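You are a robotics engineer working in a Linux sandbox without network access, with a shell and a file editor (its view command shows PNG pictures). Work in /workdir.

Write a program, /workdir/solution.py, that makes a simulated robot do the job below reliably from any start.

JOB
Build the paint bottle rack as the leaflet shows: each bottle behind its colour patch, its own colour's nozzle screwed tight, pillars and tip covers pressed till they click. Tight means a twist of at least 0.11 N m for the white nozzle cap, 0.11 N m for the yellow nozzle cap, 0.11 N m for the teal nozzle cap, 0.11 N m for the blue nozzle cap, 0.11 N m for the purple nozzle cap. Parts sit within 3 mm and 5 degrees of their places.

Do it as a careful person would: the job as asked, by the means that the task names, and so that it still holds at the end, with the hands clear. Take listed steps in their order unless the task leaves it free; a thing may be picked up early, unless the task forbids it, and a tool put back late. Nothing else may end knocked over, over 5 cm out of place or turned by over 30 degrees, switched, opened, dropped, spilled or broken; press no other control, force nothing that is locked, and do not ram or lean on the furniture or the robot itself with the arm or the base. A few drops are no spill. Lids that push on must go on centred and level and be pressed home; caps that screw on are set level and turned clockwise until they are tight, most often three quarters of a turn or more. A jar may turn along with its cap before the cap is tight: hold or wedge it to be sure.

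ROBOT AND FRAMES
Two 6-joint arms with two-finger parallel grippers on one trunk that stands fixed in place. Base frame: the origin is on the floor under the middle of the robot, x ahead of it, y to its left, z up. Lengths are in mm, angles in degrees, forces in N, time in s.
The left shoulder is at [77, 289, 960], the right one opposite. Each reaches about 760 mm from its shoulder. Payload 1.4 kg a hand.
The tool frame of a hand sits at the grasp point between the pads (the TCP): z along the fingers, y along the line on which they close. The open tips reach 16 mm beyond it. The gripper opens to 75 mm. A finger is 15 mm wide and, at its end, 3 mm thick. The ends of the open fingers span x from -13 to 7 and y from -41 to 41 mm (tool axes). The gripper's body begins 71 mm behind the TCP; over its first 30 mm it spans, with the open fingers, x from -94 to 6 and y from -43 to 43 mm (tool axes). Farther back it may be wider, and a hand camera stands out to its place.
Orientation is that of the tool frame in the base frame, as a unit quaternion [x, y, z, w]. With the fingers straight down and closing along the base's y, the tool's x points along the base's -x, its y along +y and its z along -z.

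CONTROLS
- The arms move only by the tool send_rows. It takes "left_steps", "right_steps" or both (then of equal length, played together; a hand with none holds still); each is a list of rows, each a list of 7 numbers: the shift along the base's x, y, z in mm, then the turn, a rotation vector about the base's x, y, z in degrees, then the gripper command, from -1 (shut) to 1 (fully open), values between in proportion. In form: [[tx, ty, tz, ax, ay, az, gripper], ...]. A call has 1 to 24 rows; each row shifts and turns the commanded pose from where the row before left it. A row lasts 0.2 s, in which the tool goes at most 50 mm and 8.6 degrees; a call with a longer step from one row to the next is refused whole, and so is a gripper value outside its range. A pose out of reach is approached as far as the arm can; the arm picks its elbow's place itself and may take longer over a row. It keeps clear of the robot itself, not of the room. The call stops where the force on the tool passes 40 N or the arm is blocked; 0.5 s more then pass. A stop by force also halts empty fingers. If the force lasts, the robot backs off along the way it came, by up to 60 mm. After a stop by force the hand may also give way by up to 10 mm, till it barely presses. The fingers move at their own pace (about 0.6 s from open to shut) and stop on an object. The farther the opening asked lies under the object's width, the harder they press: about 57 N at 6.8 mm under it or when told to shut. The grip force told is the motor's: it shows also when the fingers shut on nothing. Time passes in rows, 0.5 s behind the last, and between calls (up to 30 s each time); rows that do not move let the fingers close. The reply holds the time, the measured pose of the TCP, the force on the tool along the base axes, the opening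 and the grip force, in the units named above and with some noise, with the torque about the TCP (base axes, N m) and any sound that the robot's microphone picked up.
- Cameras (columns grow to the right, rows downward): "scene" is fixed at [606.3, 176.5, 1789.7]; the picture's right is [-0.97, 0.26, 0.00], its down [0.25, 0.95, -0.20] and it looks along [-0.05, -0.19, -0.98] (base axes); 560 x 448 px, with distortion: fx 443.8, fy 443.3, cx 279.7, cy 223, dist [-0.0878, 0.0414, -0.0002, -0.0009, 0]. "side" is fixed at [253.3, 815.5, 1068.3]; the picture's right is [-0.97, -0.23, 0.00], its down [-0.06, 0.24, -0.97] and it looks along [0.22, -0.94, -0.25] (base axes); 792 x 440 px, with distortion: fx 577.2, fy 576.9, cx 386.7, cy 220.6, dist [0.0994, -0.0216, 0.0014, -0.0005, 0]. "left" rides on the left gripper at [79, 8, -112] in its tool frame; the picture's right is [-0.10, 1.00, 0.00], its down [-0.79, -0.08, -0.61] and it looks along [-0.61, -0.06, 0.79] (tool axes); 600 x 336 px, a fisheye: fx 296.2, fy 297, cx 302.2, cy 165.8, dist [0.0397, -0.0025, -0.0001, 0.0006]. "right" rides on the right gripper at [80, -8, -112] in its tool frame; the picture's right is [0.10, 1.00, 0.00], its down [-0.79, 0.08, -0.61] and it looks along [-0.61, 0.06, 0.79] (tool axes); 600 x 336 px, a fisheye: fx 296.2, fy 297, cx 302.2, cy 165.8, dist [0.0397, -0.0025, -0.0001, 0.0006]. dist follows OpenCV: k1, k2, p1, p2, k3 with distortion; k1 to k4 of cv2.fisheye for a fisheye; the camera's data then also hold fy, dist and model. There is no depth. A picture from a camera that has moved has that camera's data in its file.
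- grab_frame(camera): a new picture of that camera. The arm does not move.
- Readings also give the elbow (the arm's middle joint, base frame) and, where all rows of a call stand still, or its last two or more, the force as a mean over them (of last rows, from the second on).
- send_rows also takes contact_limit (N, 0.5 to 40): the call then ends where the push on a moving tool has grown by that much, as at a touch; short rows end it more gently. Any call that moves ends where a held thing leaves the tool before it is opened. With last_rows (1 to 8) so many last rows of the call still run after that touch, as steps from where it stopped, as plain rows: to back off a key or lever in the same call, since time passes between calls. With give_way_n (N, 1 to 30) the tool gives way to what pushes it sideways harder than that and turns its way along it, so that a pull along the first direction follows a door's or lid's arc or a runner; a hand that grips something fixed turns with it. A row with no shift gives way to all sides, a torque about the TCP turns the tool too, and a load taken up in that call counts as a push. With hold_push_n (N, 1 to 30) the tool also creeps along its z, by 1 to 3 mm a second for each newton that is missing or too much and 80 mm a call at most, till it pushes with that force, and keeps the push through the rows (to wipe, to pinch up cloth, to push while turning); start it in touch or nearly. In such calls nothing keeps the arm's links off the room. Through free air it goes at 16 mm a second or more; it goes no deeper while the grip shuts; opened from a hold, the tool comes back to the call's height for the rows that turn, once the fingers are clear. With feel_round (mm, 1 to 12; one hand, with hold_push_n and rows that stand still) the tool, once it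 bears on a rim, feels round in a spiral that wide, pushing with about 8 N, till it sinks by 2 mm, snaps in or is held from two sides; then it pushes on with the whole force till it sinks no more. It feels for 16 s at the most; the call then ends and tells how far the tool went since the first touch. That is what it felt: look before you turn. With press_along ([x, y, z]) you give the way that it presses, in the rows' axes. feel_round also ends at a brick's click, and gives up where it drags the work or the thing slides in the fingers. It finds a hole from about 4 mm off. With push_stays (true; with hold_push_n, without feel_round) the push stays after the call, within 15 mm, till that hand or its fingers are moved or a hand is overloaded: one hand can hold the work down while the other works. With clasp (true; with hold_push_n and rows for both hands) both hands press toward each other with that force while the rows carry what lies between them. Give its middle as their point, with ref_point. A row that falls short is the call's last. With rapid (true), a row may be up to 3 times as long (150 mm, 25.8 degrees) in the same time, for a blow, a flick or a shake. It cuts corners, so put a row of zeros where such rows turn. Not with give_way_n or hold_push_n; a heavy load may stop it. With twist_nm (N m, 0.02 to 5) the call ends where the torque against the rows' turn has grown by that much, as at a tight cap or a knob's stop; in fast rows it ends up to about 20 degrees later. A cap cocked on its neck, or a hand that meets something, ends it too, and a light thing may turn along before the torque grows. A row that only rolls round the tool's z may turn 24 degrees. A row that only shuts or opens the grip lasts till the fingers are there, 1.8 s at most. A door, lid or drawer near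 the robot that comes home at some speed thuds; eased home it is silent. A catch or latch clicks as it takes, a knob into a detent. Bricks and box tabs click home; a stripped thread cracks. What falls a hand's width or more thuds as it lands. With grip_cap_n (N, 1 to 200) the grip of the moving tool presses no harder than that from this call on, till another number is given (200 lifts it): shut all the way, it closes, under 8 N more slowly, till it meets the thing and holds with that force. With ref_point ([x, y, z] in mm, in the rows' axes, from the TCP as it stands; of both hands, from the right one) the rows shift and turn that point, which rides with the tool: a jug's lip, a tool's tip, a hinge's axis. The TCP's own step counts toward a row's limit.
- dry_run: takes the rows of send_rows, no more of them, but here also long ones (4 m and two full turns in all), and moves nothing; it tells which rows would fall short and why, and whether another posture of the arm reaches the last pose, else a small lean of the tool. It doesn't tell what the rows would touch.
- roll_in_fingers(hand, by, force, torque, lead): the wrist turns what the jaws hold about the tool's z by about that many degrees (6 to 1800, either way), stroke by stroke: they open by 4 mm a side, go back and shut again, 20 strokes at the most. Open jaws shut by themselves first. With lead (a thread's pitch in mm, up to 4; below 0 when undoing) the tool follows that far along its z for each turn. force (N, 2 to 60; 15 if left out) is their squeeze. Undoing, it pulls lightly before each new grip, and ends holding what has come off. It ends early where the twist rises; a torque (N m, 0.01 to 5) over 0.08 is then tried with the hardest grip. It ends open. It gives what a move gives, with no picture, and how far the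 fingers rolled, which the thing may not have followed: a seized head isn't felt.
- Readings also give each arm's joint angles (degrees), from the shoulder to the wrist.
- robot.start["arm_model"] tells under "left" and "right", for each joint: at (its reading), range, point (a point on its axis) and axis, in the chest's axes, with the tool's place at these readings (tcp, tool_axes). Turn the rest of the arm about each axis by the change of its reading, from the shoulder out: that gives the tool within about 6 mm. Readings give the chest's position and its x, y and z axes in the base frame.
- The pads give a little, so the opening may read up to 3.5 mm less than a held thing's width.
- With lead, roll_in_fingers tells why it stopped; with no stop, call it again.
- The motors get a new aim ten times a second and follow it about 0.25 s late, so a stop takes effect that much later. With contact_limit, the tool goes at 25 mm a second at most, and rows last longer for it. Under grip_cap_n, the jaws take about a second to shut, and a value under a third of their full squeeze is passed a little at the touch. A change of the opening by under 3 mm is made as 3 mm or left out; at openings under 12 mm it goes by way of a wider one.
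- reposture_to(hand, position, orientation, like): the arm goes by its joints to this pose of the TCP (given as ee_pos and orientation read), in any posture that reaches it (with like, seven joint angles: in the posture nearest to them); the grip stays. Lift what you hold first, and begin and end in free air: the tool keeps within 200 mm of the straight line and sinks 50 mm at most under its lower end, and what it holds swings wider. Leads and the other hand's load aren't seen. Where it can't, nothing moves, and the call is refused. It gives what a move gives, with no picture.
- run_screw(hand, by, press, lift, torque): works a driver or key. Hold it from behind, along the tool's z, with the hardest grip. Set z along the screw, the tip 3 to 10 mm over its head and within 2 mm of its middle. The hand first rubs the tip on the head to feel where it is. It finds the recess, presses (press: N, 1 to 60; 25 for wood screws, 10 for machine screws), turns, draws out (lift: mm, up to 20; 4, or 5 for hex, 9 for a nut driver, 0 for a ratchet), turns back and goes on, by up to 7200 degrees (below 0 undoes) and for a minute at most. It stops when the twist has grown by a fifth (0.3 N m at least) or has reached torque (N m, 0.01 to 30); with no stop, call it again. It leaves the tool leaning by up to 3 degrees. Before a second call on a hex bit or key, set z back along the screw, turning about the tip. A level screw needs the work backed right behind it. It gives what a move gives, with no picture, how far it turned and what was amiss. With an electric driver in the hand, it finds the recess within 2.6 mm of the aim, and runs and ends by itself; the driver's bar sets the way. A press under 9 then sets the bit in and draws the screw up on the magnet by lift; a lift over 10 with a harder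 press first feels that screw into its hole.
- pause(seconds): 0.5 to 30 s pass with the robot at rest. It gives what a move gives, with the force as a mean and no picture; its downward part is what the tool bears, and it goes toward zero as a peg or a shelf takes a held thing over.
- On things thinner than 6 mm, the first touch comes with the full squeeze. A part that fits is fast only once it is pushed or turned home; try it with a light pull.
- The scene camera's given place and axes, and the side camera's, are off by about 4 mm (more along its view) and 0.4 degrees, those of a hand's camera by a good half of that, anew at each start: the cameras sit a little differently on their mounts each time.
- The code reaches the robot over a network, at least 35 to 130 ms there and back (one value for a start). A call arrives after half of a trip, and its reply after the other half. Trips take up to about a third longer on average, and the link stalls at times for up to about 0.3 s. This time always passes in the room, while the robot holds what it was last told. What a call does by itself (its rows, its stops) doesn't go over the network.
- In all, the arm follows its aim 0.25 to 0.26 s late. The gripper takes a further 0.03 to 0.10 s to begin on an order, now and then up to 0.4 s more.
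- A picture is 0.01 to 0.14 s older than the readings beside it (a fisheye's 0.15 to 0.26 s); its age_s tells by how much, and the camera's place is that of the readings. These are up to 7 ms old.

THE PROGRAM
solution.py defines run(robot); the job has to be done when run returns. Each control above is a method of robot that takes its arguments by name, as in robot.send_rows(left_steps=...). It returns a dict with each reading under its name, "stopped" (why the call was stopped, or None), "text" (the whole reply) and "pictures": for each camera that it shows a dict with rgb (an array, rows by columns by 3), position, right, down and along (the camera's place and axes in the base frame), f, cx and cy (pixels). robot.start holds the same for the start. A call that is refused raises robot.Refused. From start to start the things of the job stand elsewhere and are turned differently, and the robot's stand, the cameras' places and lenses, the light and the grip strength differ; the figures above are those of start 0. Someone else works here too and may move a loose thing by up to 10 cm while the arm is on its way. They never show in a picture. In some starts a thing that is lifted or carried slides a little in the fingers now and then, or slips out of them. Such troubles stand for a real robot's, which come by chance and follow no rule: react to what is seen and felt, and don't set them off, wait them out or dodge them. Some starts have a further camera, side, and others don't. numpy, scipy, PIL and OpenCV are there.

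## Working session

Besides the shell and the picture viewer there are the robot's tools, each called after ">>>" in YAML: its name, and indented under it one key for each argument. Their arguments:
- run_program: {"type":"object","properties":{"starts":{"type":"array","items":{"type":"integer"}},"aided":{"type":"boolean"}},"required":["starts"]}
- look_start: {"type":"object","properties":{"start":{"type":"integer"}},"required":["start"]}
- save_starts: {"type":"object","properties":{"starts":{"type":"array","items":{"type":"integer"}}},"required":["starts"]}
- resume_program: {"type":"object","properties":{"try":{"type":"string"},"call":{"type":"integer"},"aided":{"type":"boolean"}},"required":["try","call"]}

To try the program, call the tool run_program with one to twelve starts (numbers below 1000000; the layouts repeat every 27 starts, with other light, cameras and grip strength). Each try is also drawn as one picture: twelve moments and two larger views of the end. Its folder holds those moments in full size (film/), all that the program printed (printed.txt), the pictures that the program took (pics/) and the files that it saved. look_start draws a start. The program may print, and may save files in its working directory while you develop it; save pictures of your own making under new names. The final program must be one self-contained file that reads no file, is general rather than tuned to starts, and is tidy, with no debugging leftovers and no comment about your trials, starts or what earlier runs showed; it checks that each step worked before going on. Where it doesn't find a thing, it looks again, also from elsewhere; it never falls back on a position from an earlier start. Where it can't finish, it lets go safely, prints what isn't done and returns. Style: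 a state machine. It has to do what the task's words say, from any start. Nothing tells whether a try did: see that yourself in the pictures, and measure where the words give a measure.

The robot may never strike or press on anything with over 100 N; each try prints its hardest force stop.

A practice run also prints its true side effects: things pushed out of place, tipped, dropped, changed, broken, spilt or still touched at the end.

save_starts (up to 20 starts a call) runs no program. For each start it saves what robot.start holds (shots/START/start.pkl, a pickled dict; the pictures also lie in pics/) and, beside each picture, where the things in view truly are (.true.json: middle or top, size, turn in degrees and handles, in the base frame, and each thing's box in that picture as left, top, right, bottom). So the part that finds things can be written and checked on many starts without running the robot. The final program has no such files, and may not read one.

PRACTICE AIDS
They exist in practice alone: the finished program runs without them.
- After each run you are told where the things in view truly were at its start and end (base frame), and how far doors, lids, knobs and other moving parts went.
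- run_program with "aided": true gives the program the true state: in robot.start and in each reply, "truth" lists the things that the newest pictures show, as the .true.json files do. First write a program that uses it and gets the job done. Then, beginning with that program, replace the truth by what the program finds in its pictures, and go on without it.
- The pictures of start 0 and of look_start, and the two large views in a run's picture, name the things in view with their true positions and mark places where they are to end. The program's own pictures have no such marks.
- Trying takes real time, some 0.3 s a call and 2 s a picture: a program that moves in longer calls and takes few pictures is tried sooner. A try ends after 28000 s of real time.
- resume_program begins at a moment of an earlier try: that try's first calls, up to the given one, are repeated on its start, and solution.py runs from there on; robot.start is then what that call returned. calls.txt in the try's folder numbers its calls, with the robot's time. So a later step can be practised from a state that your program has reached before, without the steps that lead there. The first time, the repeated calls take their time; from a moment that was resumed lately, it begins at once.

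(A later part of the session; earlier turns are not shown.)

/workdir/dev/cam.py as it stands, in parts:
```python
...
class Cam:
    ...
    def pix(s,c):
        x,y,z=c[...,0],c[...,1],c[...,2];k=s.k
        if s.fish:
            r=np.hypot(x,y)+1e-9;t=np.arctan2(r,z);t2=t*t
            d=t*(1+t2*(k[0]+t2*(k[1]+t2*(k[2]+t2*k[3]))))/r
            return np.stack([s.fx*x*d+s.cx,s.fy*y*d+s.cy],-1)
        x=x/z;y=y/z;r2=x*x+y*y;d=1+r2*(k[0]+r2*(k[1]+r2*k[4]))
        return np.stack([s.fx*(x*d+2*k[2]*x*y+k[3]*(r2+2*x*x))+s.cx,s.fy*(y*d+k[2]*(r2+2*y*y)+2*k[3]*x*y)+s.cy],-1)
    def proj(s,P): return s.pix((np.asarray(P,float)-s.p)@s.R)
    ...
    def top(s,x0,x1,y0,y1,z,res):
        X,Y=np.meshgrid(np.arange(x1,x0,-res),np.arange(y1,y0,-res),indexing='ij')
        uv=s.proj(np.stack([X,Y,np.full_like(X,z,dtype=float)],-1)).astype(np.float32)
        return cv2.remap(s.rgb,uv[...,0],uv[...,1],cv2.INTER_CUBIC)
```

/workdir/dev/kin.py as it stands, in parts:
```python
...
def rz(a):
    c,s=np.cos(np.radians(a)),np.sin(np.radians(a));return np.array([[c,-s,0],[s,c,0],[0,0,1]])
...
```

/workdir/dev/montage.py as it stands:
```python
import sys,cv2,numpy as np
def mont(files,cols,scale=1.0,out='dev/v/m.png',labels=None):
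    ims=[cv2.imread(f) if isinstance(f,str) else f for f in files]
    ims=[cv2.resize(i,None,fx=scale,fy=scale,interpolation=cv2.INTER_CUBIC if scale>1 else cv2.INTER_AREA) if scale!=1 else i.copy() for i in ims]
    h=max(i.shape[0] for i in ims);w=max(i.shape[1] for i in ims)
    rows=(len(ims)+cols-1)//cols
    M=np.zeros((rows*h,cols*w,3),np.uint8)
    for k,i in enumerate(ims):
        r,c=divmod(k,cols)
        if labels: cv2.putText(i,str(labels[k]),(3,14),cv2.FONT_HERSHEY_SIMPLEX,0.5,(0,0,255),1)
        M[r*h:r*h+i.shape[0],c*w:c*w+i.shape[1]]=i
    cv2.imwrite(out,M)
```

>>> run_program:
  starts: [0,3,4]
  aided: true

```text
start 0: the program ran to its end; ended at 407 s after 360 calls; force stops 0; side effects: none; picture: runs/007_start0/film.png
truly, at the start (base frame, mm): rack deck middle [399.0, -4.0, 738.0], turned -87.0 degrees; white square bottle middle [388.0, 232.0, 774.0], turned -173.0 degrees; yellow square bottle middle [498.0, 247.0, 774.0], turned -83.0 degrees; teal square bottle middle [382.0, 304.0, 774.0], turned -69.0 degrees; blue square bottle middle [617.0, 241.0, 774.0], turned -90.0 degrees; purple square bottle middle [456.0, 319.0, 774.0], turned -175.0 degrees; rack pillar middle [499.0, 143.0, 747.0], turned -108.0 degrees; rack pillar middle [470.0, 59.0, 747.0], turned -108.0 degrees; rack pillar middle [483.0, -65.0, 729.0], turned 173.0 degrees; rack pillar middle [480.0, -162.0, 729.0], turned -154.0 degrees; white nozzle cap middle [371.0, -273.0, 735.0], turned -102.0 degrees; white tip cover middle [638.0, -320.0, 729.0], turned -123.0 degrees; yellow nozzle cap middle [777.0, -221.0, 735.0], turned -168.0 degrees; yellow tip cover middle [648.0, -258.0, 729.0], turned -108.0 degrees; teal nozzle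 cap middle [695.0, -210.0, 735.0], turned 81.0 degrees; teal tip cover middle [467.0, -232.0, 729.0], turned -112.0 degrees
truly, at the end (base frame, mm): rack deck middle [399.0, -4.0, 738.0], turned -87.0 degrees; white square bottle middle [388.0, 232.0, 774.0], turned -173.0 degrees; yellow square bottle middle [498.0, 247.0, 774.0], turned -83.0 degrees; teal square bottle middle [382.0, 304.0, 774.0], turned -69.0 degrees; blue square bottle middle [617.0, 241.0, 774.0], turned -90.0 degrees; purple square bottle middle [456.0, 319.0, 774.0], turned -175.0 degrees; rack pillar middle [499.0, 143.0, 747.0], turned -108.0 degrees; rack pillar middle [470.0, 59.0, 747.0], turned -108.0 degrees; rack pillar middle [483.0, -65.0, 729.0], turned 173.0 degrees; rack pillar middle [480.0, -162.0, 729.0], turned -154.0 degrees; white nozzle cap middle [371.0, -273.0, 735.0], turned -102.0 degrees; white tip cover middle [638.0, -320.0, 729.0], turned -123.0 degrees; yellow nozzle cap middle [777.0, -221.0, 735.0], turned -168.0 degrees; yellow tip cover middle [648.0, -258.0, 729.0], turned -108.0 degrees; teal nozzle cap middle [695.0, -210.0, 735.0], turned 81.0 degrees; teal tip cover middle [467.0, -232.0, 729.0], turned -112.0 degrees
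UNREACH [502.14793451  32.21275082 900.        ] None
go left [567.3  46.6 890.6] err [-2.3  8.5 -5.4] [1.1 1.2 0.9] dq [-0.5 -0.6  2.   0.   0.6  0.2] F [-4.0, 1.7, -2.1] [-0.03, 0.1, 0.03] stopped in row 3 (left hand): the arm was blocked; the commanded pose is now the measured one 64.6
UNREACH [514.81605473 -69.17155682 900.        ] None
UNREACH [493.76975067  69.15572386 900.        ] None
UNREACH [468.45218162   5.6781512  900.        ] None

start 3: the program ran to its end; ended at 411 s after 365 calls; force stops 0; side effects: none; picture: runs/007_start3/film.png
truly, at the start (base frame, mm): rack deck middle [334.0, 34.0, 738.0], turned -88.0 degrees; white square bottle middle [339.0, 258.0, 774.0], turned -84.0 degrees; yellow square bottle middle [438.0, 275.0, 774.0], turned 79.0 degrees; teal square bottle middle [332.0, 354.0, 774.0], turned -88.0 degrees; blue square bottle middle [597.0, 302.0, 774.0], turned -112.0 degrees; purple square bottle middle [473.0, 351.0, 774.0], turned -120.0 degrees; rack pillar middle [516.0, 242.0, 729.0], turned 18.0 degrees; rack pillar middle [422.0, 138.0, 729.0], turned 140.0 degrees; rack pillar middle [417.0, 28.0, 729.0], turned -107.0 degrees; rack pillar middle [437.0, -86.0, 729.0], turned -165.0 degrees; white nozzle cap middle [300.0, -220.0, 735.0], turned 176.0 degrees; white tip cover middle [561.0, -229.0, 729.0], turned -58.0 degrees; yellow nozzle cap middle [362.0, -198.0, 735.0], turned 180.0 degrees; yellow tip cover middle [574.0, -324.0, 729.0], turned -113.0 degrees; teal nozzle cap middle [435.0, -143.0, 735.0], turned -13.0 degrees; teal tip cover middle [369.0, -274.0, 729.0], turned -122.0 degrees
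truly, at the end (base frame, mm): rack deck middle [334.0, 34.0, 738.0], turned -88.0 degrees; white square bottle middle [339.0, 258.0, 774.0], turned -84.0 degrees; yellow square bottle middle [438.0, 275.0, 774.0], turned 79.0 degrees; teal square bottle middle [332.0, 354.0, 774.0], turned -88.0 degrees; blue square bottle middle [597.0, 302.0, 774.0], turned -112.0 degrees; purple square bottle middle [473.0, 351.0, 774.0], turned -120.0 degrees; rack pillar middle [516.0, 242.0, 729.0], turned 18.0 degrees; rack pillar middle [422.0, 138.0, 729.0], turned 140.0 degrees; rack pillar middle [417.0, 28.0, 729.0], turned -107.0 degrees; rack pillar middle [437.0, -86.0, 729.0], turned -165.0 degrees; white nozzle cap middle [300.0, -220.0, 735.0], turned 176.0 degrees; white tip cover middle [561.0, -229.0, 729.0], turned -58.0 degrees; yellow nozzle cap middle [362.0, -198.0, 735.0], turned 180.0 degrees; yellow tip cover middle [574.0, -324.0, 729.0], turned -113.0 degrees; teal nozzle cap middle [435.0, -143.0, 735.0], turned -13.0 degrees; teal tip cover middle [369.0, -274.0, 729.0], turned -122.0 degrees
UNREACH [431.08063396  33.47625809 900.        ] [30.62461422 58.82122704 35.67404528 88.72501176 88.2491248  53.24448856]
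UNREACH [511.2366554    2.03618253 900.        ] None

start 4: the program ran to its end; ended at 451 s after 367 calls; force stops 0; side effects: none; picture: runs/007_start4/film.png
truly, at the start (base frame, mm): rack deck middle [289.0, -27.0, 738.0], turned -87.0 degrees; white square bottle middle [293.0, 188.0, 774.0], turned 87.0 degrees; yellow square bottle middle [382.0, 175.0, 774.0], turned -177.0 degrees; teal square bottle middle [317.0, 282.0, 774.0], turned 105.0 degrees; blue square bottle middle [530.0, 219.0, 774.0], turned -90.0 degrees; purple square bottle middle [446.0, 191.0, 774.0], turned -62.0 degrees; rack pillar middle [380.0, 77.0, 729.0], turned -55.0 degrees; rack pillar middle [397.0, -26.0, 747.0], turned -77.0 degrees; rack pillar middle [382.0, -113.0, 729.0], turned -33.0 degrees; rack pillar middle [391.0, -184.0, 747.0], turned -81.0 degrees; white nozzle cap middle [670.0, -298.0, 735.0], turned 8.0 degrees; white tip cover middle [543.0, -283.0, 729.0], turned -100.0 degrees; yellow nozzle cap middle [393.0, -259.0, 735.0], turned 87.0 degrees; yellow tip cover middle [446.0, -280.0, 729.0], turned -83.0 degrees; teal nozzle cap middle [485.0, -381.0, 735.0], turned -20.0 degrees; teal tip cover middle [319.0, -315.0, 729.0], turned -76.0 degrees
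truly, at the end (base frame, mm): rack deck middle [289.0, -27.0, 738.0], turned -87.0 degrees; white square bottle middle [293.0, 188.0, 774.0], turned 87.0 degrees; yellow square bottle middle [382.0, 175.0, 774.0], turned -177.0 degrees; teal square bottle middle [317.0, 282.0, 774.0], turned 105.0 degrees; blue square bottle middle [530.0, 219.0, 774.0], turned -90.0 degrees; purple square bottle middle [446.0, 191.0, 774.0], turned -62.0 degrees; rack pillar middle [380.0, 77.0, 729.0], turned -55.0 degrees; rack pillar middle [397.0, -26.0, 747.0], turned -77.0 degrees; rack pillar middle [382.0, -113.0, 729.0], turned -33.0 degrees; rack pillar middle [391.0, -184.0, 747.0], turned -81.0 degrees; white nozzle cap middle [670.0, -298.0, 735.0], turned 8.0 degrees; white tip cover middle [543.0, -283.0, 729.0], turned -100.0 degrees; yellow nozzle cap middle [393.0, -259.0, 735.0], turned 87.0 degrees; yellow tip cover middle [446.0, -280.0, 729.0], turned -83.0 degrees; teal nozzle cap middle [485.0, -381.0, 735.0], turned -20.0 degrees; teal tip cover middle [319.0, -315.0, 729.0], turned -76.0 degrees
```

```bash
ls /workdir/runs
```

```text
003_start3
005_start0
006_start0
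007_start0
007_start3
007_start4
```

```bash
cd /workdir; for r in runs/007*; do stat -c '%n %y' $r/solution.py $r/log.pkl $r/film.png; done; python3 -c "
import sys,pickle; sys.path.insert(0,'dev')
from montage import *
from cam import *
L=pickle.load(open('runs/007_start0/log.pkl','rb'))
ims=[Cam(l['pic']).top(340,660,-220,220,740,1.5)[...,::-1].copy() for l in L[1:]]
mont(ims[0:30:2]+ims[45:75:2],6,1,'dev/v/m1.png',list(range(1,31,2))+list(range(46,76,2)))
"
```

```text
runs/007_start0/solution.py 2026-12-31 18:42:37.462378280 +0000
runs/007_start0/log.pkl 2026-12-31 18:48:36.569845800 +0000
runs/007_start0/film.png 1970-01-01 00:00:00.000000000 +0000
runs/007_start3/solution.py 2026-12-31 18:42:37.143215622 +0000
runs/007_start3/log.pkl 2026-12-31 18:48:48.633846309 +0000
runs/007_start3/film.png 1970-01-01 00:00:00.000000000 +0000
runs/007_start4/solution.py 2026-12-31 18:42:37.226774262 +0000
runs/007_start4/log.pkl 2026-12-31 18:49:13.637847364 +0000
runs/007_start4/film.png 1970-01-01 00:00:00.000000000 +0000
```

View /workdir/dev/v/m1.png

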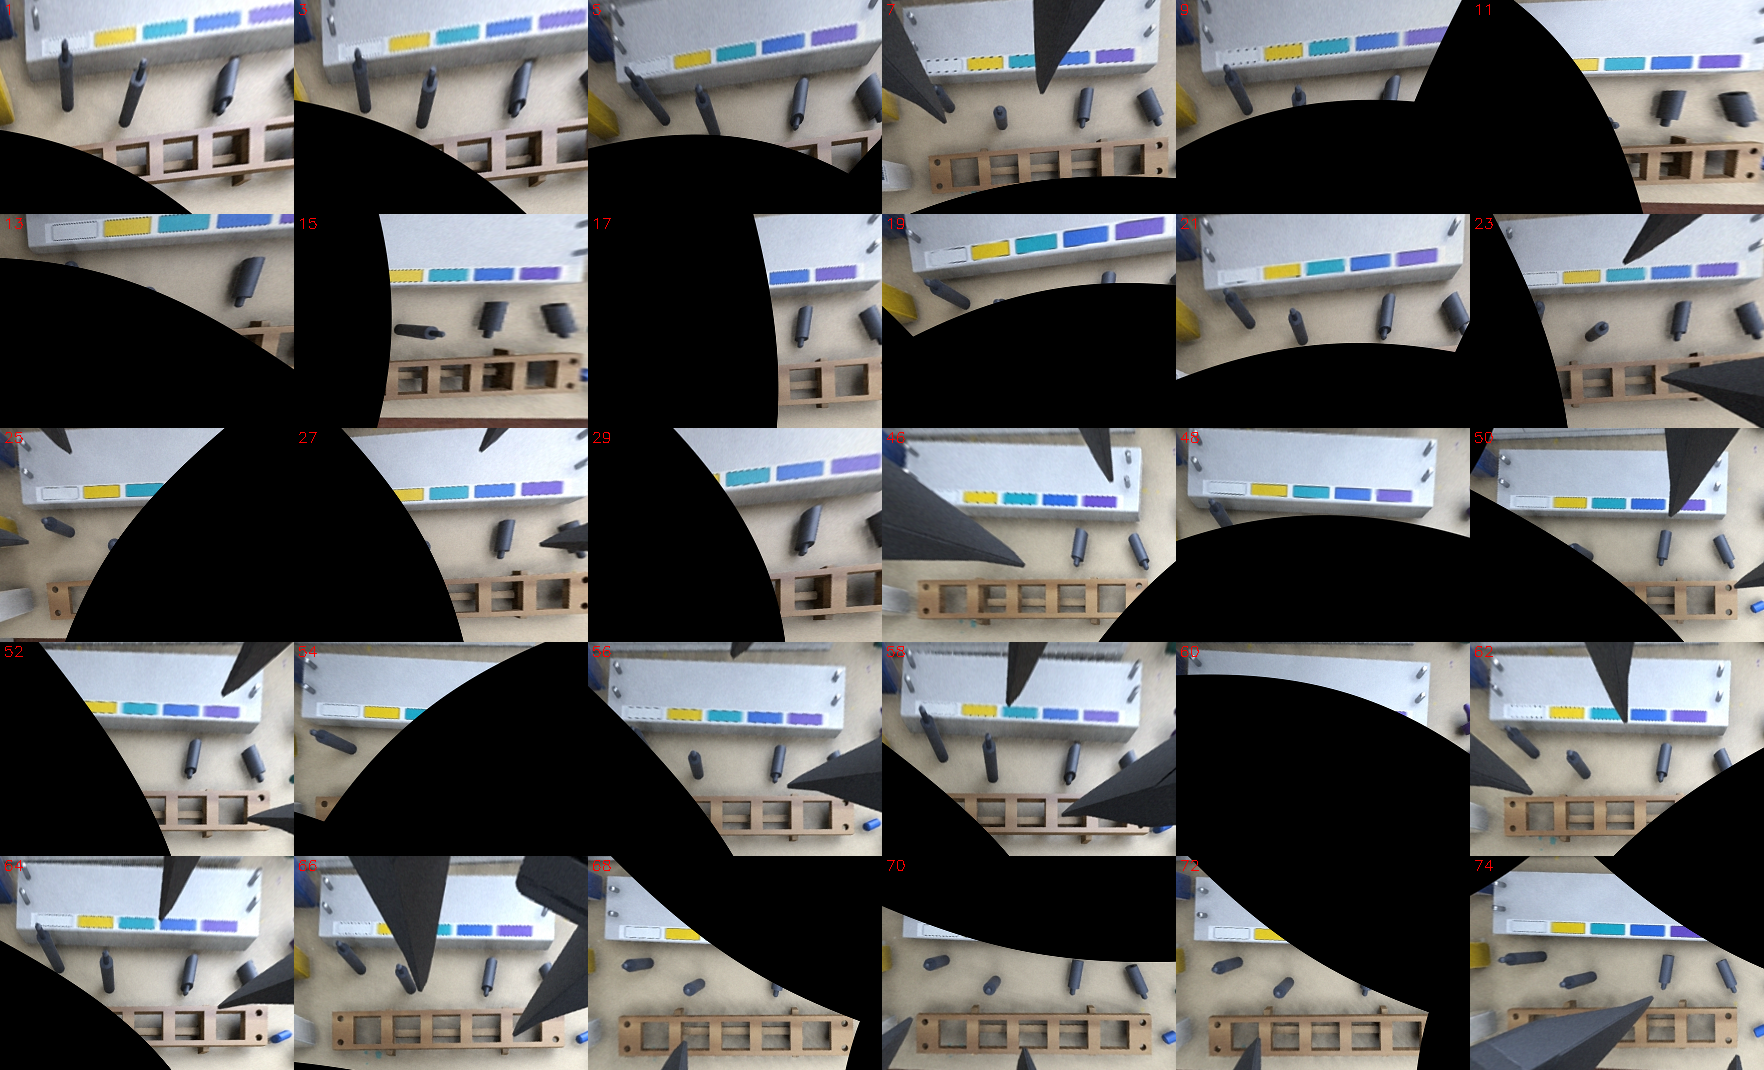

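```bash
cd /workdir; python3 -c "
import sys,pickle; sys.path.insert(0,'dev')
from montage import *
from cam import *
L=pickle.load(open('runs/007_start0/log.pkl','rb'))
a=Cam(L[70]['pic']).top(330,430,-200,200,742,0.25)[...,::-1].copy()
b=Cam(L[48]['pic']).top(515,665,-180,220,740,0.25)[...,::-1].copy()
mont([np.vstack([a,b])],1,1,'dev/v/m1.png')
"
```

```text
(no output)
```

View /workdir/dev/v/m1.png

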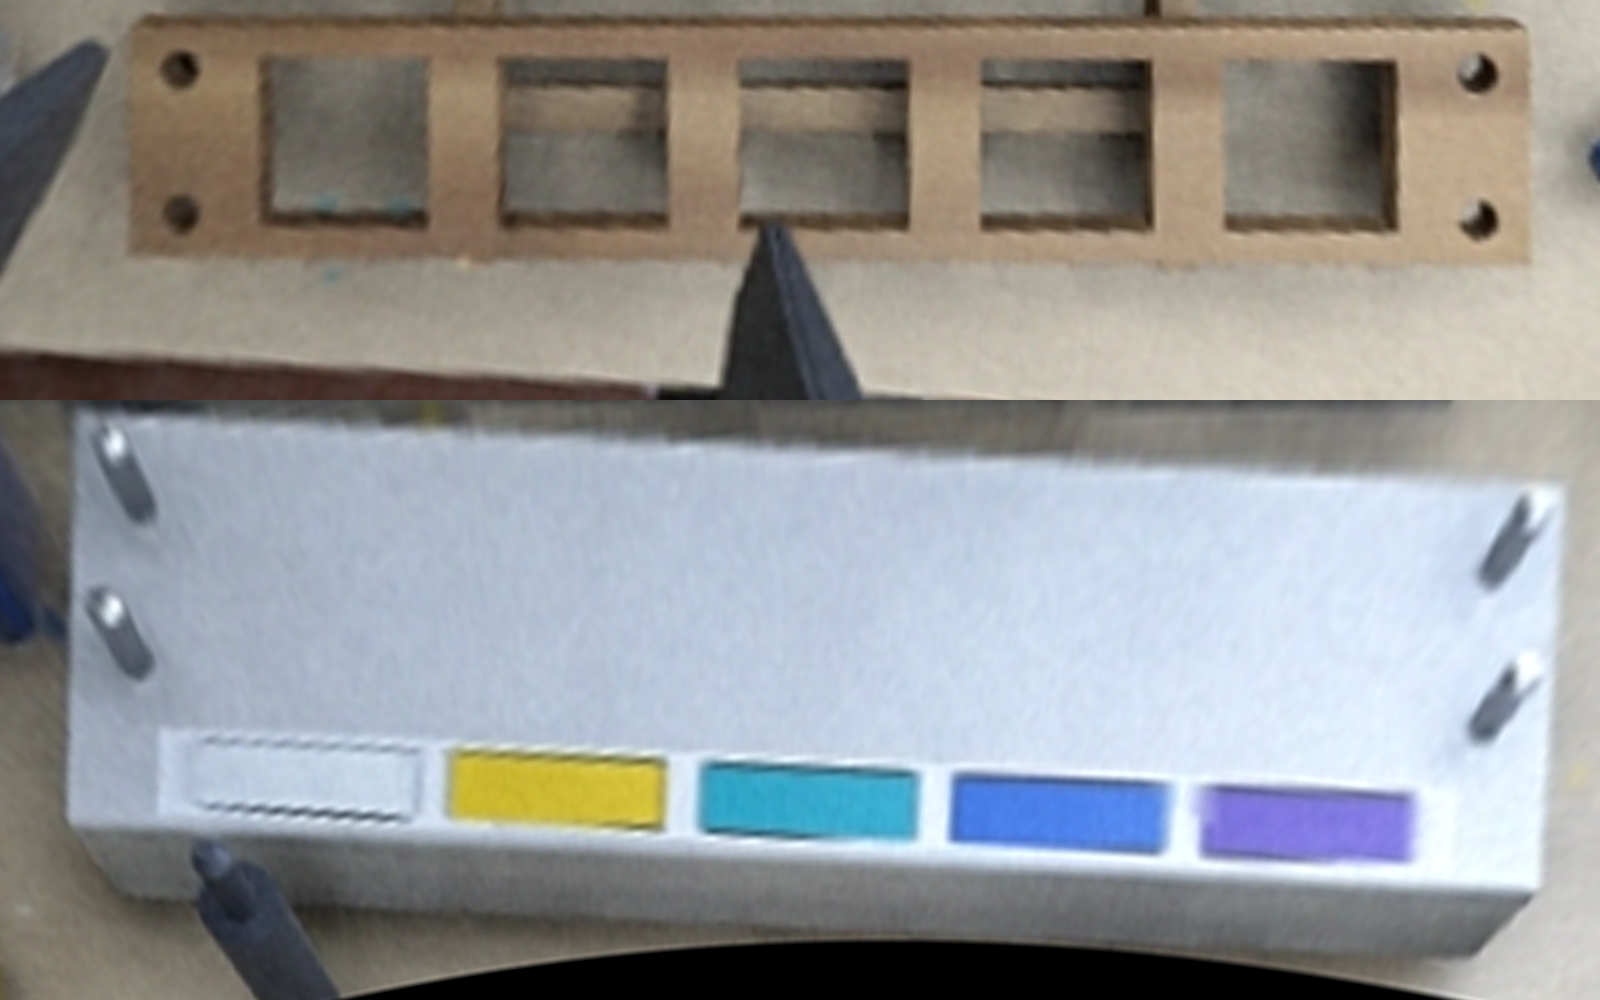

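```bash
cd /workdir; cat > dev/ba.py <<'E'
import sys,pickle,copy; sys.path.insert(0,'/workdir/dev')
from cam import *
from kin import *
from scipy.optimize import least_squares
from scipy.ndimage import map_coordinates,gaussian_filter
np.set_printoptions(precision=2,suppress=True,linewidth=170)
def rv(w): return Rotation.from_rotvec(np.radians(w)).as_matrix()
HUE={'yellow':26,'teal':93,'blue':109,'purple':128}
def cmaps(rgb):
    hsv=cv2.cvtColor(cv2.GaussianBlur(rgb,(0,0),0.8),cv2.COLOR_RGB2HSV).astype(np.float32)
    h,s,v=hsv[...,0],hsv[...,1],hsv[...,2]
    M={k:((abs(h-x)<8.5)&(s>(140 if k=='yellow' else 95))&(v>70)).astype(np.float32) for k,x in HUE.items()}
    M['wood']=((h>6)&(h<18)&(s>62)&(s<150)&(v>95)).astype(np.float32)
    return M
def rect(c,hx,hy,z,n,skip=1.5):
    P=[];N=[]
    for (nx,ny,ha,hb) in((1,0,hx,hy),(-1,0,hx,hy),(0,1,hy,hx),(0,-1,hy,hx)):
        m=max(3,int(2*hb/n));t=np.linspace(-hb+skip,hb-skip,m)
        P.append(np.c_[c[0]+nx*ha+abs(ny)*t,c[1]+ny*ha+abs(nx)*t,np.full(m,z)]);N.append(np.tile([nx,ny,0.],(m,1)))
    return np.vstack(P),np.vstack(N)
# frames: x away from robot, y to left
G0=dict(dl=174,dw=29,sq=21,pitch=60,bz=738,px=-42,pl=26,pw=9,ppitch=60,bl=175,bf=-54,bb=34,py=0,hy=161,hx=18,hr=4.7)
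def place(P,pose,z=0): return P@rz(pose[2]).T+[pose[0],pose[1],z]
def model(G,dpose,bpose,NS=G0):
    P=[];N=[];K=[]
    def add(c,hx,hy,c0,hx0,hy0,n,pose,z,k):
        p,nn=rect((0,0),hx0,hy0,0,n);p=p*[hx/hx0,hy/hy0,1]+[c[0],c[1],0]
        P.append(place(p,pose,z));N.append(nn@rz(pose[2]).T);K.append(np.full(len(p),k))
    add((0,0),G['dw'],G['dl'],0,29,174,8,dpose,742,0)
    for i in range(-2,3): add((0,i*G['pitch']),G['sq'],G['sq'],0,21,21,7,dpose,742,1)
    for i in range(-2,2): add((G['px'],G['py']+i*G['ppitch']),G['pw'],G['pl'],0,9,26,4,bpose,G['bz'],2)
    add(((G['bf']+G['bb'])/2,0),(G['bb']-G['bf'])/2,G['bl'],0,44,175,8,bpose,G['bz'],3)
    a=np.arange(10)*np.pi/5;c=np.c_[np.cos(a),np.sin(a),0*a]
    for sx in(-1,1):
        for sy in(-1,1):
            P.append(place(c*G['hr']+[sx*G['hx'],sy*G['hy'],0],dpose,742));N.append(c@rz(dpose[2]).T);K.append(np.full(10,4))
    return np.vstack(P),np.vstack(N),np.concatenate(K)
def normals(cam,P,N):
    uv=cam.proj(P);T=np.cross([0,0,1.],N);t=cam.proj(P+.3*T)-uv;t/=np.linalg.norm(t,axis=1,keepdims=True)
    n=np.c_[-t[:,1],t[:,0]];d=((cam.proj(P+N)-uv)*n).sum(1);return uv,n*np.sign(d)[:,None],abs(d)
def profiles(img,uv,n,L,st=0.5):
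    s=np.arange(-L,L+1e-6,st);out=0
    t=np.c_[-n[:,1],n[:,0]]
    for o in(-1.5,0,1.5):
        g=(uv[:,None]+s[None,:,None]*n[:,None]+o*t[:,None]).astype(np.float32)
        out=out+cv2.remap(img,g[...,0],g[...,1],cv2.INTER_CUBIC,borderMode=cv2.BORDER_REPLICATE)
    return s,out/3
def measure(cam,P,N,K,L):
    uv,n,sc=normals(cam,P,N)
    img=cam.img
    s,pr=profiles(img,uv,n,L+1)
    g=pr[:,2:]-pr[:,:-2];s=s[1:-1];Y=g@[.3,.59,.11]
    faces=((cam.p-P)*N).sum(1)>0
    sat=pr.max(2)-pr.min(2);gs=sat[:,2:]-sat[:,:-2]
    e=np.where((K==2)[:,None],-g.min(2)*0+g.max(2)*.0+np.maximum(g[...,0],0)*.3+np.maximum(g[...,1],0)*.4+np.maximum(g[...,2],0)*.3,0)
    use=K==2
    # deck edges where a dark cut side shows next to the top
    dk=(K==0)&faces;e[dk]=-Y[dk];use|=dk
    dk=((K==1)|(K==4))&~faces;e[dk]=Y[dk];use|=dk
    dk=(K==0)&~faces;e[dk]=g[dk][...,2]-.5*g[dk][...,0];use|=dk
    dk=(K==3)&~faces;e[dk]=-g[dk][...,2];use|=dk
    dk=(K==3)&faces;e[dk]=-Y[dk];use|=dk
    w=e*np.exp(-.5*(s/(L*.9))**2)
    i=np.clip(w.argmax(1),1,len(s)-2);r=np.arange(len(P));a,b,c=e[r,i-1],e[r,i],e[r,i+1]
    off=s[i]+.5*np.clip((a-c)/(2*(a-2*b+c)-1e-6),-1,1)
    H,W=img.shape[:2]
    ok=use&(b>5)&(b>=a)&(b>=c)&(uv[:,0]>4)&(uv[:,0]<W-5)&(uv[:,1]>4)&(uv[:,1]<H-5)&(pr.max(2).min(1)>35)&(sc>0.25)
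    if cam.fish: ok&=cam.free[np.clip(uv[:,1],0,H-1).astype(int),np.clip(uv[:,0],0,W-1).astype(int)]
    return np.nonzero(ok)[0],(uv+off[:,None]*n)[ok],n[ok]
def freemask(hand):
    m=np.ones((336,600),np.uint8)
    if hand=='left': polys=[[(228,130),(240,135),(241,300),(310,296),(312,258),(378,252),(374,118),(386,116),(508,255),(480,336),(150,336),(120,258),(160,200),(195,175)]]
    else: polys=[[(222,120),(235,122),(222,255),(303,262),(305,296),(368,298),(369,135),(382,132),(450,195),(488,255),(460,336),(130,336),(104,250),(150,195)]]
    cv2.fillPoly(m,[np.array(p) for p in polys],0);return cv2.erode(m,np.ones((5,5)))>0
def setpose(cam,x):
    cam.R=rv(x[3:])@cam.R0;cam.p=cam.p0+x[:3]
def coarse(cam,G,dpose,bpose):
    M=cmaps(cam.rgb);pts={}
    for i,k in zip((1,0,-1,-2),HUE):
        pts[k]=place(np.array([[G['px']+a,i*60+b,0] for a in(-4,4) for b in(-20,-10,0,10,20)],float),bpose,G['bz'])
    pts['wood']=place(np.array([[a,b,0] for a in(-25,25) for b in np.arange(-165,166,30)]+[[0,b,0] for b in(-160,-90,-30,30,90,160)],float),dpose,742)
    x=np.zeros(6)
    for sig,st,rng in((5,1,6),(2,.4,3)):
        B={k:cv2.GaussianBlur(m,(0,0),sig) for k,m in M.items()}
        g=np.arange(-rng,rng+1)*st;W=np.stack(np.meshgrid(g,g,g),-1).reshape(-1,3)+x[3:]
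        Rs=Rotation.from_rotvec(np.radians(W)).as_matrix()@cam.R0;sc=-.02*(W**2).sum(1)
        for k in pts:
            uv=cam.pix(np.einsum('pi,rij->rpj',pts[k]-cam.p0,Rs)).astype(np.float32)
            sc=sc+cv2.remap(B[k],uv[...,0],uv[...,1],cv2.INTER_LINEAR).sum(1)*(.6 if k=='wood' else 1)
        x[3:]=W[sc.argmax()]
    setpose(cam,x);return x
def fit(cam,x,P,N,K,Ls=(7,5,3,2,1.5),ps=12):
    for L in Ls:
        idx,uv,n=measure(cam,P,N,K,L)
        if len(idx)<30: return x,0,9,None
        def f(y):
            setpose(cam,y);return np.r_[((cam.proj(P[idx])-uv)*n).sum(1),y[:3]/ps,y[3:]/6]
        r=least_squares(f,x,loss='cauchy',f_scale=L/4,max_nfev=15);x=r.x;setpose(cam,x)
    e=r.fun[:-6];cam.meas=(idx,uv,n)
    C=np.linalg.inv(r.jac.T@r.jac)*.3**2
    return x,int((abs(e)<.6).sum()),np.median(abs(e)),C
def load(run):
    L=pickle.load(open(run+'/log.pkl','rb'));cams=[]
    for l in L:
        c=Cam(l['pic']);c.R0=c.R.copy();c.p0=c.p.copy();c.img=c.rgb.astype(np.float32);c.hand=l['cam'];c.r=l['r'];c.cmd=l['cmd']
        if c.fish: c.free=freemask(c.hand)
        cams.append(c)
    return cams
def draw(cam,P,sc=2):
    im=cv2.resize(cam.rgb[...,::-1],None,fx=sc,fy=sc,interpolation=cv2.INTER_CUBIC)
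    for u in (cam.proj(P)+.5)*sc-.5:
        if abs(u).max()<3000: cv2.circle(im,tuple((u*8).astype(int)),8,(0,0,255),-1,cv2.LINE_AA,3)
    return im
E
cat > dev/a2.py <<'E'
from ba import *
from montage import mont
ims=[]
for s in (0,3,4):
    c=load(f'/workdir/runs/007_start{s}')[0]
    M=cmaps(c.rgb)
    im=c.top(250,700,-250,250,738,1)[...,::-1].copy()
    ims.append(im)
mont(ims,3,1,'/workdir/dev/v/m1.png')
E
cd dev; python3 a2.py
```

```text
(no output)
```

View /workdir/dev/v/m1.png

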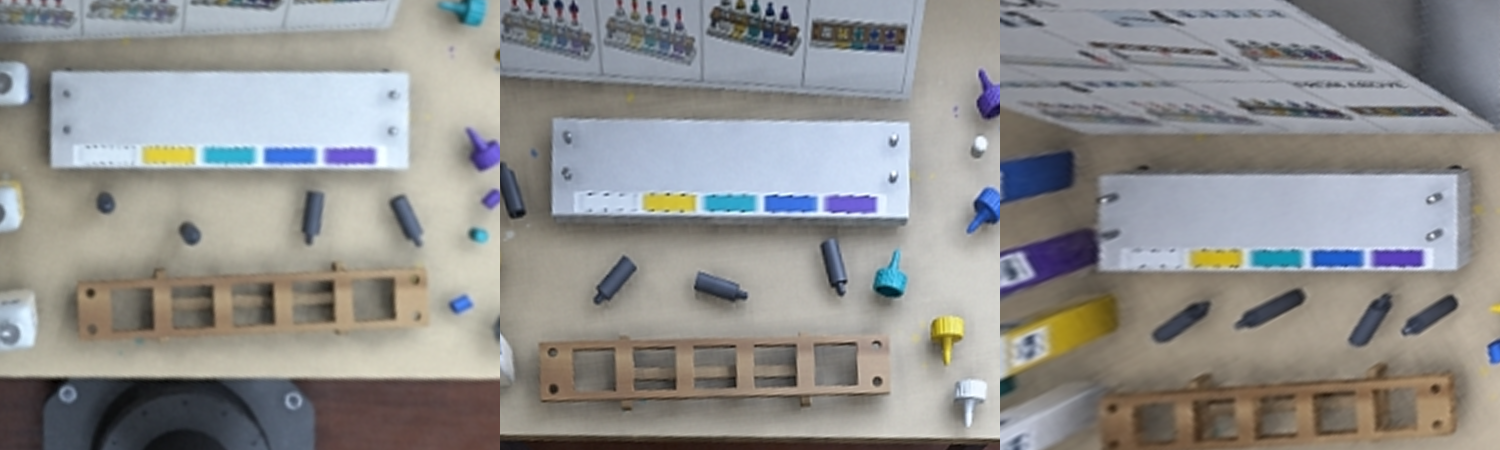

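```bash
cd /workdir/dev; cat > a3.py <<'E'
from ba import *
from montage import mont
from scipy.sparse import lil_matrix
runs={0:([399,-4,3],[588,20,0]),3:([334,34,2],[543,20,0]),4:([289,-27,3],[485,-28,0])}
G=dict(G0);G.update(bf=-56,bb=40,bl=178,px=-43)
D={}
for s,(dp,bp) in runs.items():
    cams=[c for c in load(f'/workdir/runs/007_start{s}') if c.fish]
    P,N,K=model(G,dp,bp)
    for c in cams:
        c.x=coarse(c,G,dp,bp);c.x,c.n,c.med,c.C=fit(c,c.x,P,N,K)
    D[s]=[cams,np.array(dp,float),np.array(bp,float)]
keys=['dw','sq','pitch','bz','px','pl','pw','ppitch','bl','bf','bb','hy','hx','hr','dl']
for it in range(4):
    # Gauss-Newton with Schur on cameras
    ng=len(keys);n=ng+3*3;H=np.zeros((n,n));g=np.zeros(n)
    for si,s in enumerate(D):
        cams,dp,bp=D[s]
        P,N,K=model(G,dp,bp);dP={}
        for j,k in enumerate(keys):
            G2=dict(G);G2[k]+=.01;dP[j]=(model(G2,dp,bp)[0]-P)/.01
        for j in range(3): dP[ng+3*si+j]=(model(G,dp,bp+np.eye(3)[j]*.01)[0]-P)/.01
        for c in cams:
            if c.n<90 or c.med>.5: continue
            idx,uv,nn=c.meas;res=lambda Q:((c.proj(Q)-uv)*nn).sum(1)
            e=res(P[idx]);w=1/(1+(e/.5)**2)
            Jg=np.zeros((len(e),n))
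            for j in dP: Jg[:,j]=(res(P[idx]+.01*dP[j][idx])-e)/.01
            Jc=np.zeros((len(e),6))
            for j in range(6):
                setpose(c,c.x+np.eye(6)[j]*.01);Jc[:,j]=(res(P[idx])-e)/.01
            setpose(c,c.x)
            A=np.linalg.inv(Jc.T@(w[:,None]*Jc)+1e-3*np.eye(6));B=Jg.T@(w[:,None]*Jc)
            H+=Jg.T@(w[:,None]*Jg)-B@A@B.T;g+=Jg.T@(w*e)-B@A@(Jc.T@(w*e))
    H[2,2]+=1e8;H[3,3]+=1
    d=-np.linalg.solve(H+1e-3*np.eye(n),g)
    for j,k in enumerate(keys): G[k]+=d[j]
    print({k:round(float(v),2) for k,v in G.items()})
    for si,s in enumerate(D):
        D[s][2]+=d[ng+3*si:ng+3*si+3];P,N,K=model(G,D[s][1],D[s][2])
        for c in D[s][0]: c.x,c.n,c.med,c.C=fit(c,c.x,P,N,K,(5,3,2,1.5))
        print(s,D[s][2],np.median([c.med for c in D[s][0]]),np.median([c.n for c in D[s][0]]))
pickle.dump((G,{s:(D[s][1],D[s][2],[dict(x=c.x,n=c.n,med=c.med,C=c.C,hand=c.hand,r=c.r,cmd=c.cmd,p0=c.p0,R0=c.R0) for c in D[s][0]]) for s in D}),open('ba.pkl','wb'))
cams=D[0][0];P,N,K=model(G,D[0][1],D[0][2])
mont([draw(cams[i],P,1.5) for i in(6,22,47,69)],2,1,'/workdir/dev/v/m1.png')
for c in cams[:12]+cams[45:57]: print(c.hand,c.n,round(c.med,2),c.x,np.sqrt(np.diag(c.C)) if c.C is not None else '')
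E
time python3 a3.py
```

```text
{'dl': 173.99, 'dw': 28.91, 'sq': 21.08, 'pitch': 60.0, 'bz': 739.49, 'px': -43.0, 'pl': 26.0, 'pw': 8.7, 'ppitch': 60.03, 'bl': 177.94, 'bf': -55.94, 'bb': 40.05, 'py': 0.0, 'hy': 161.02, 'hx': 18.0, 'hr': 4.58}
0 [588.55  20.44   0.12] 0.18090308567287333 165.0
3 [542.12  20.38   0.13] 0.13675733455208844 191.5
4 [485.44 -28.54  -0.1 ] 0.1923621599198978 133.0
{'dl': 174.05, 'dw': 28.88, 'sq': 21.15, 'pitch': 60.0, 'bz': 740.91, 'px': -42.92, 'pl': 26.03, 'pw': 8.59, 'ppitch': 60.1, 'bl': 177.94, 'bf': -55.84, 'bb': 40.06, 'py': 0.0, 'hy': 161.04, 'hx': 18.01, 'hr': 4.5}
0 [589.13  20.89   0.23] 0.16761438023343792 180.0
3 [541.26  20.61   0.18] 0.13317183596917406 199.0
4 [485.9  -29.12  -0.18] 0.1769302464189812 141.0
{'dl': 174.11, 'dw': 28.89, 'sq': 21.23, 'pitch': 60.0, 'bz': 742.14, 'px': -42.77, 'pl': 26.04, 'pw': 8.55, 'ppitch': 60.12, 'bl': 177.77, 'bf': -55.68, 'bb': 40.04, 'py': 0.0, 'hy': 161.04, 'hx': 18.03, 'hr': 4.51}
0 [589.55  21.14   0.31] 0.1306419618153542 200.0
3 [540.44  20.7    0.19] 0.12568242437592478 204.5
4 [486.6  -29.73  -0.31] 0.16541968437461296 155.5
{'dl': 174.15, 'dw': 28.91, 'sq': 21.29, 'pitch': 60.0, 'bz': 742.73, 'px': -42.56, 'pl': 26.04, 'pw': 8.53, 'ppitch': 60.14, 'bl': 177.64, 'bf': -55.48, 'bb': 40.11, 'py': 0.0, 'hy': 161.04, 'hx': 18.03, 'hr': 4.52}
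0 [589.57  21.28   0.34] 0.11062299498784885 207.0
3 [539.87  20.71   0.19] 0.11939268188838584 206.0
4 [487.64 -30.46  -0.43] 0.15454936578807627 174.0
left 282 0.1 [ 6.49 12.64 -2.76  4.17  3.44 -0.49] [0.13 0.23 0.22 0.03 0.03 0.03]
left 196 0.11 [10.13 11.37 -3.14  3.96  3.37 -0.21] [0.37 0.32 0.2  0.06 0.07 0.03]
left 273 0.12 [ 7.39 13.76 -4.46  4.67  3.18 -0.31] [0.17 0.36 0.25 0.04 0.04 0.05]
left 230 0.11 [10.5  14.85 -2.73  5.18  2.47 -0.31] [0.12 0.24 0.27 0.04 0.04 0.04]
left 198 0.14 [ 6.89 14.06 -2.8   4.86  3.33 -0.64] [0.14 0.4  0.29 0.04 0.05 0.07]
left 258 0.15 [ 3.98  8.65  0.8   3.25  3.82 -0.35] [0.24 0.28 0.22 0.04 0.04 0.04]
left 226 0.13 [ 6.73  7.46  3.11  2.72  3.97 -0.76] [0.18 0.24 0.14 0.04 0.04 0.02]
left 248 0.17 [ 3.03  7.63 -6.32  2.68  4.25 -0.28] [0.27 0.21 0.24 0.04 0.04 0.05]
left 173 0.13 [ 5.25 13.16 -2.49  4.02  3.87 -0.3 ] [0.25 0.79 0.48 0.08 0.07 0.12]
left 86 0.1 [-16.22   5.38  11.62   6.28   1.03  -0.11] [0.75 0.55 0.5  0.09 0.19 0.06]
left 239 0.09 [ 0.99  8.12 -1.09  1.98  4.5  -0.35] [0.17 0.15 0.18 0.04 0.03 0.03]
left 229 0.1 [10.   15.76 -6.27  5.68  1.98 -0.64] [0.15 0.38 0.29 0.03 0.04 0.06]
right 318 0.09 [ 3.59 -7.44 -1.24  0.78 -0.19  3.03] [0.17 0.22 0.27 0.04 0.04 0.03]
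right 185 0.12 [-1.08 -8.68 -1.02 -0.42  0.2   2.96] [0.2  0.47 0.38 0.05 0.07 0.07]
right 189 0.16 [-5.11 -6.82 -1.39 -0.26  1.1   2.68] [0.28 0.46 0.41 0.05 0.08 0.06]
right 190 0.13 [-1.6  -9.84 -1.99 -0.82 -0.74  3.01] [0.29 0.57 0.25 0.06 0.05 0.08]
right 215 0.1 [-5.17 -7.37  1.43  1.89 -1.27  2.46] [0.33 0.26 0.21 0.05 0.07 0.02]
right 271 0.11 [-0.13 -9.1  -1.49  0.69 -0.27  2.88] [0.11 0.22 0.14 0.03 0.03 0.03]
right 207 0.11 [-9.24 -4.57 -1.03  0.4   0.1   2.97] [0.2  0.3  0.39 0.05 0.06 0.04]
right 96 0.12 [ 4.65 -5.13 -1.03  0.11 -1.53  2.81] [0.6  0.48 0.69 0.13 0.06 0.09]
right 108 0.1 [  2.22 -10.04  -2.03  -0.33  -0.34   3.05] [0.44 0.49 0.41 0.09 0.07 0.08]
right 162 0.09 [ 2.87 -6.98 -2.2  -0.26 -1.43  2.95] [0.48 0.54 0.34 0.07 0.05 0.09]
right 257 0.1 [-7.15 -8.03 -1.44  0.4  -1.    2.86] [0.22 0.31 0.31 0.04 0.05 0.03]
right 235 0.11 [-4.48 -9.5  -1.31  0.47 -0.62  2.86] [0.32 0.36 0.26 0.05 0.07 0.04]
real	0m48.153s
user	0m46.830s
sys	0m1.628s
```

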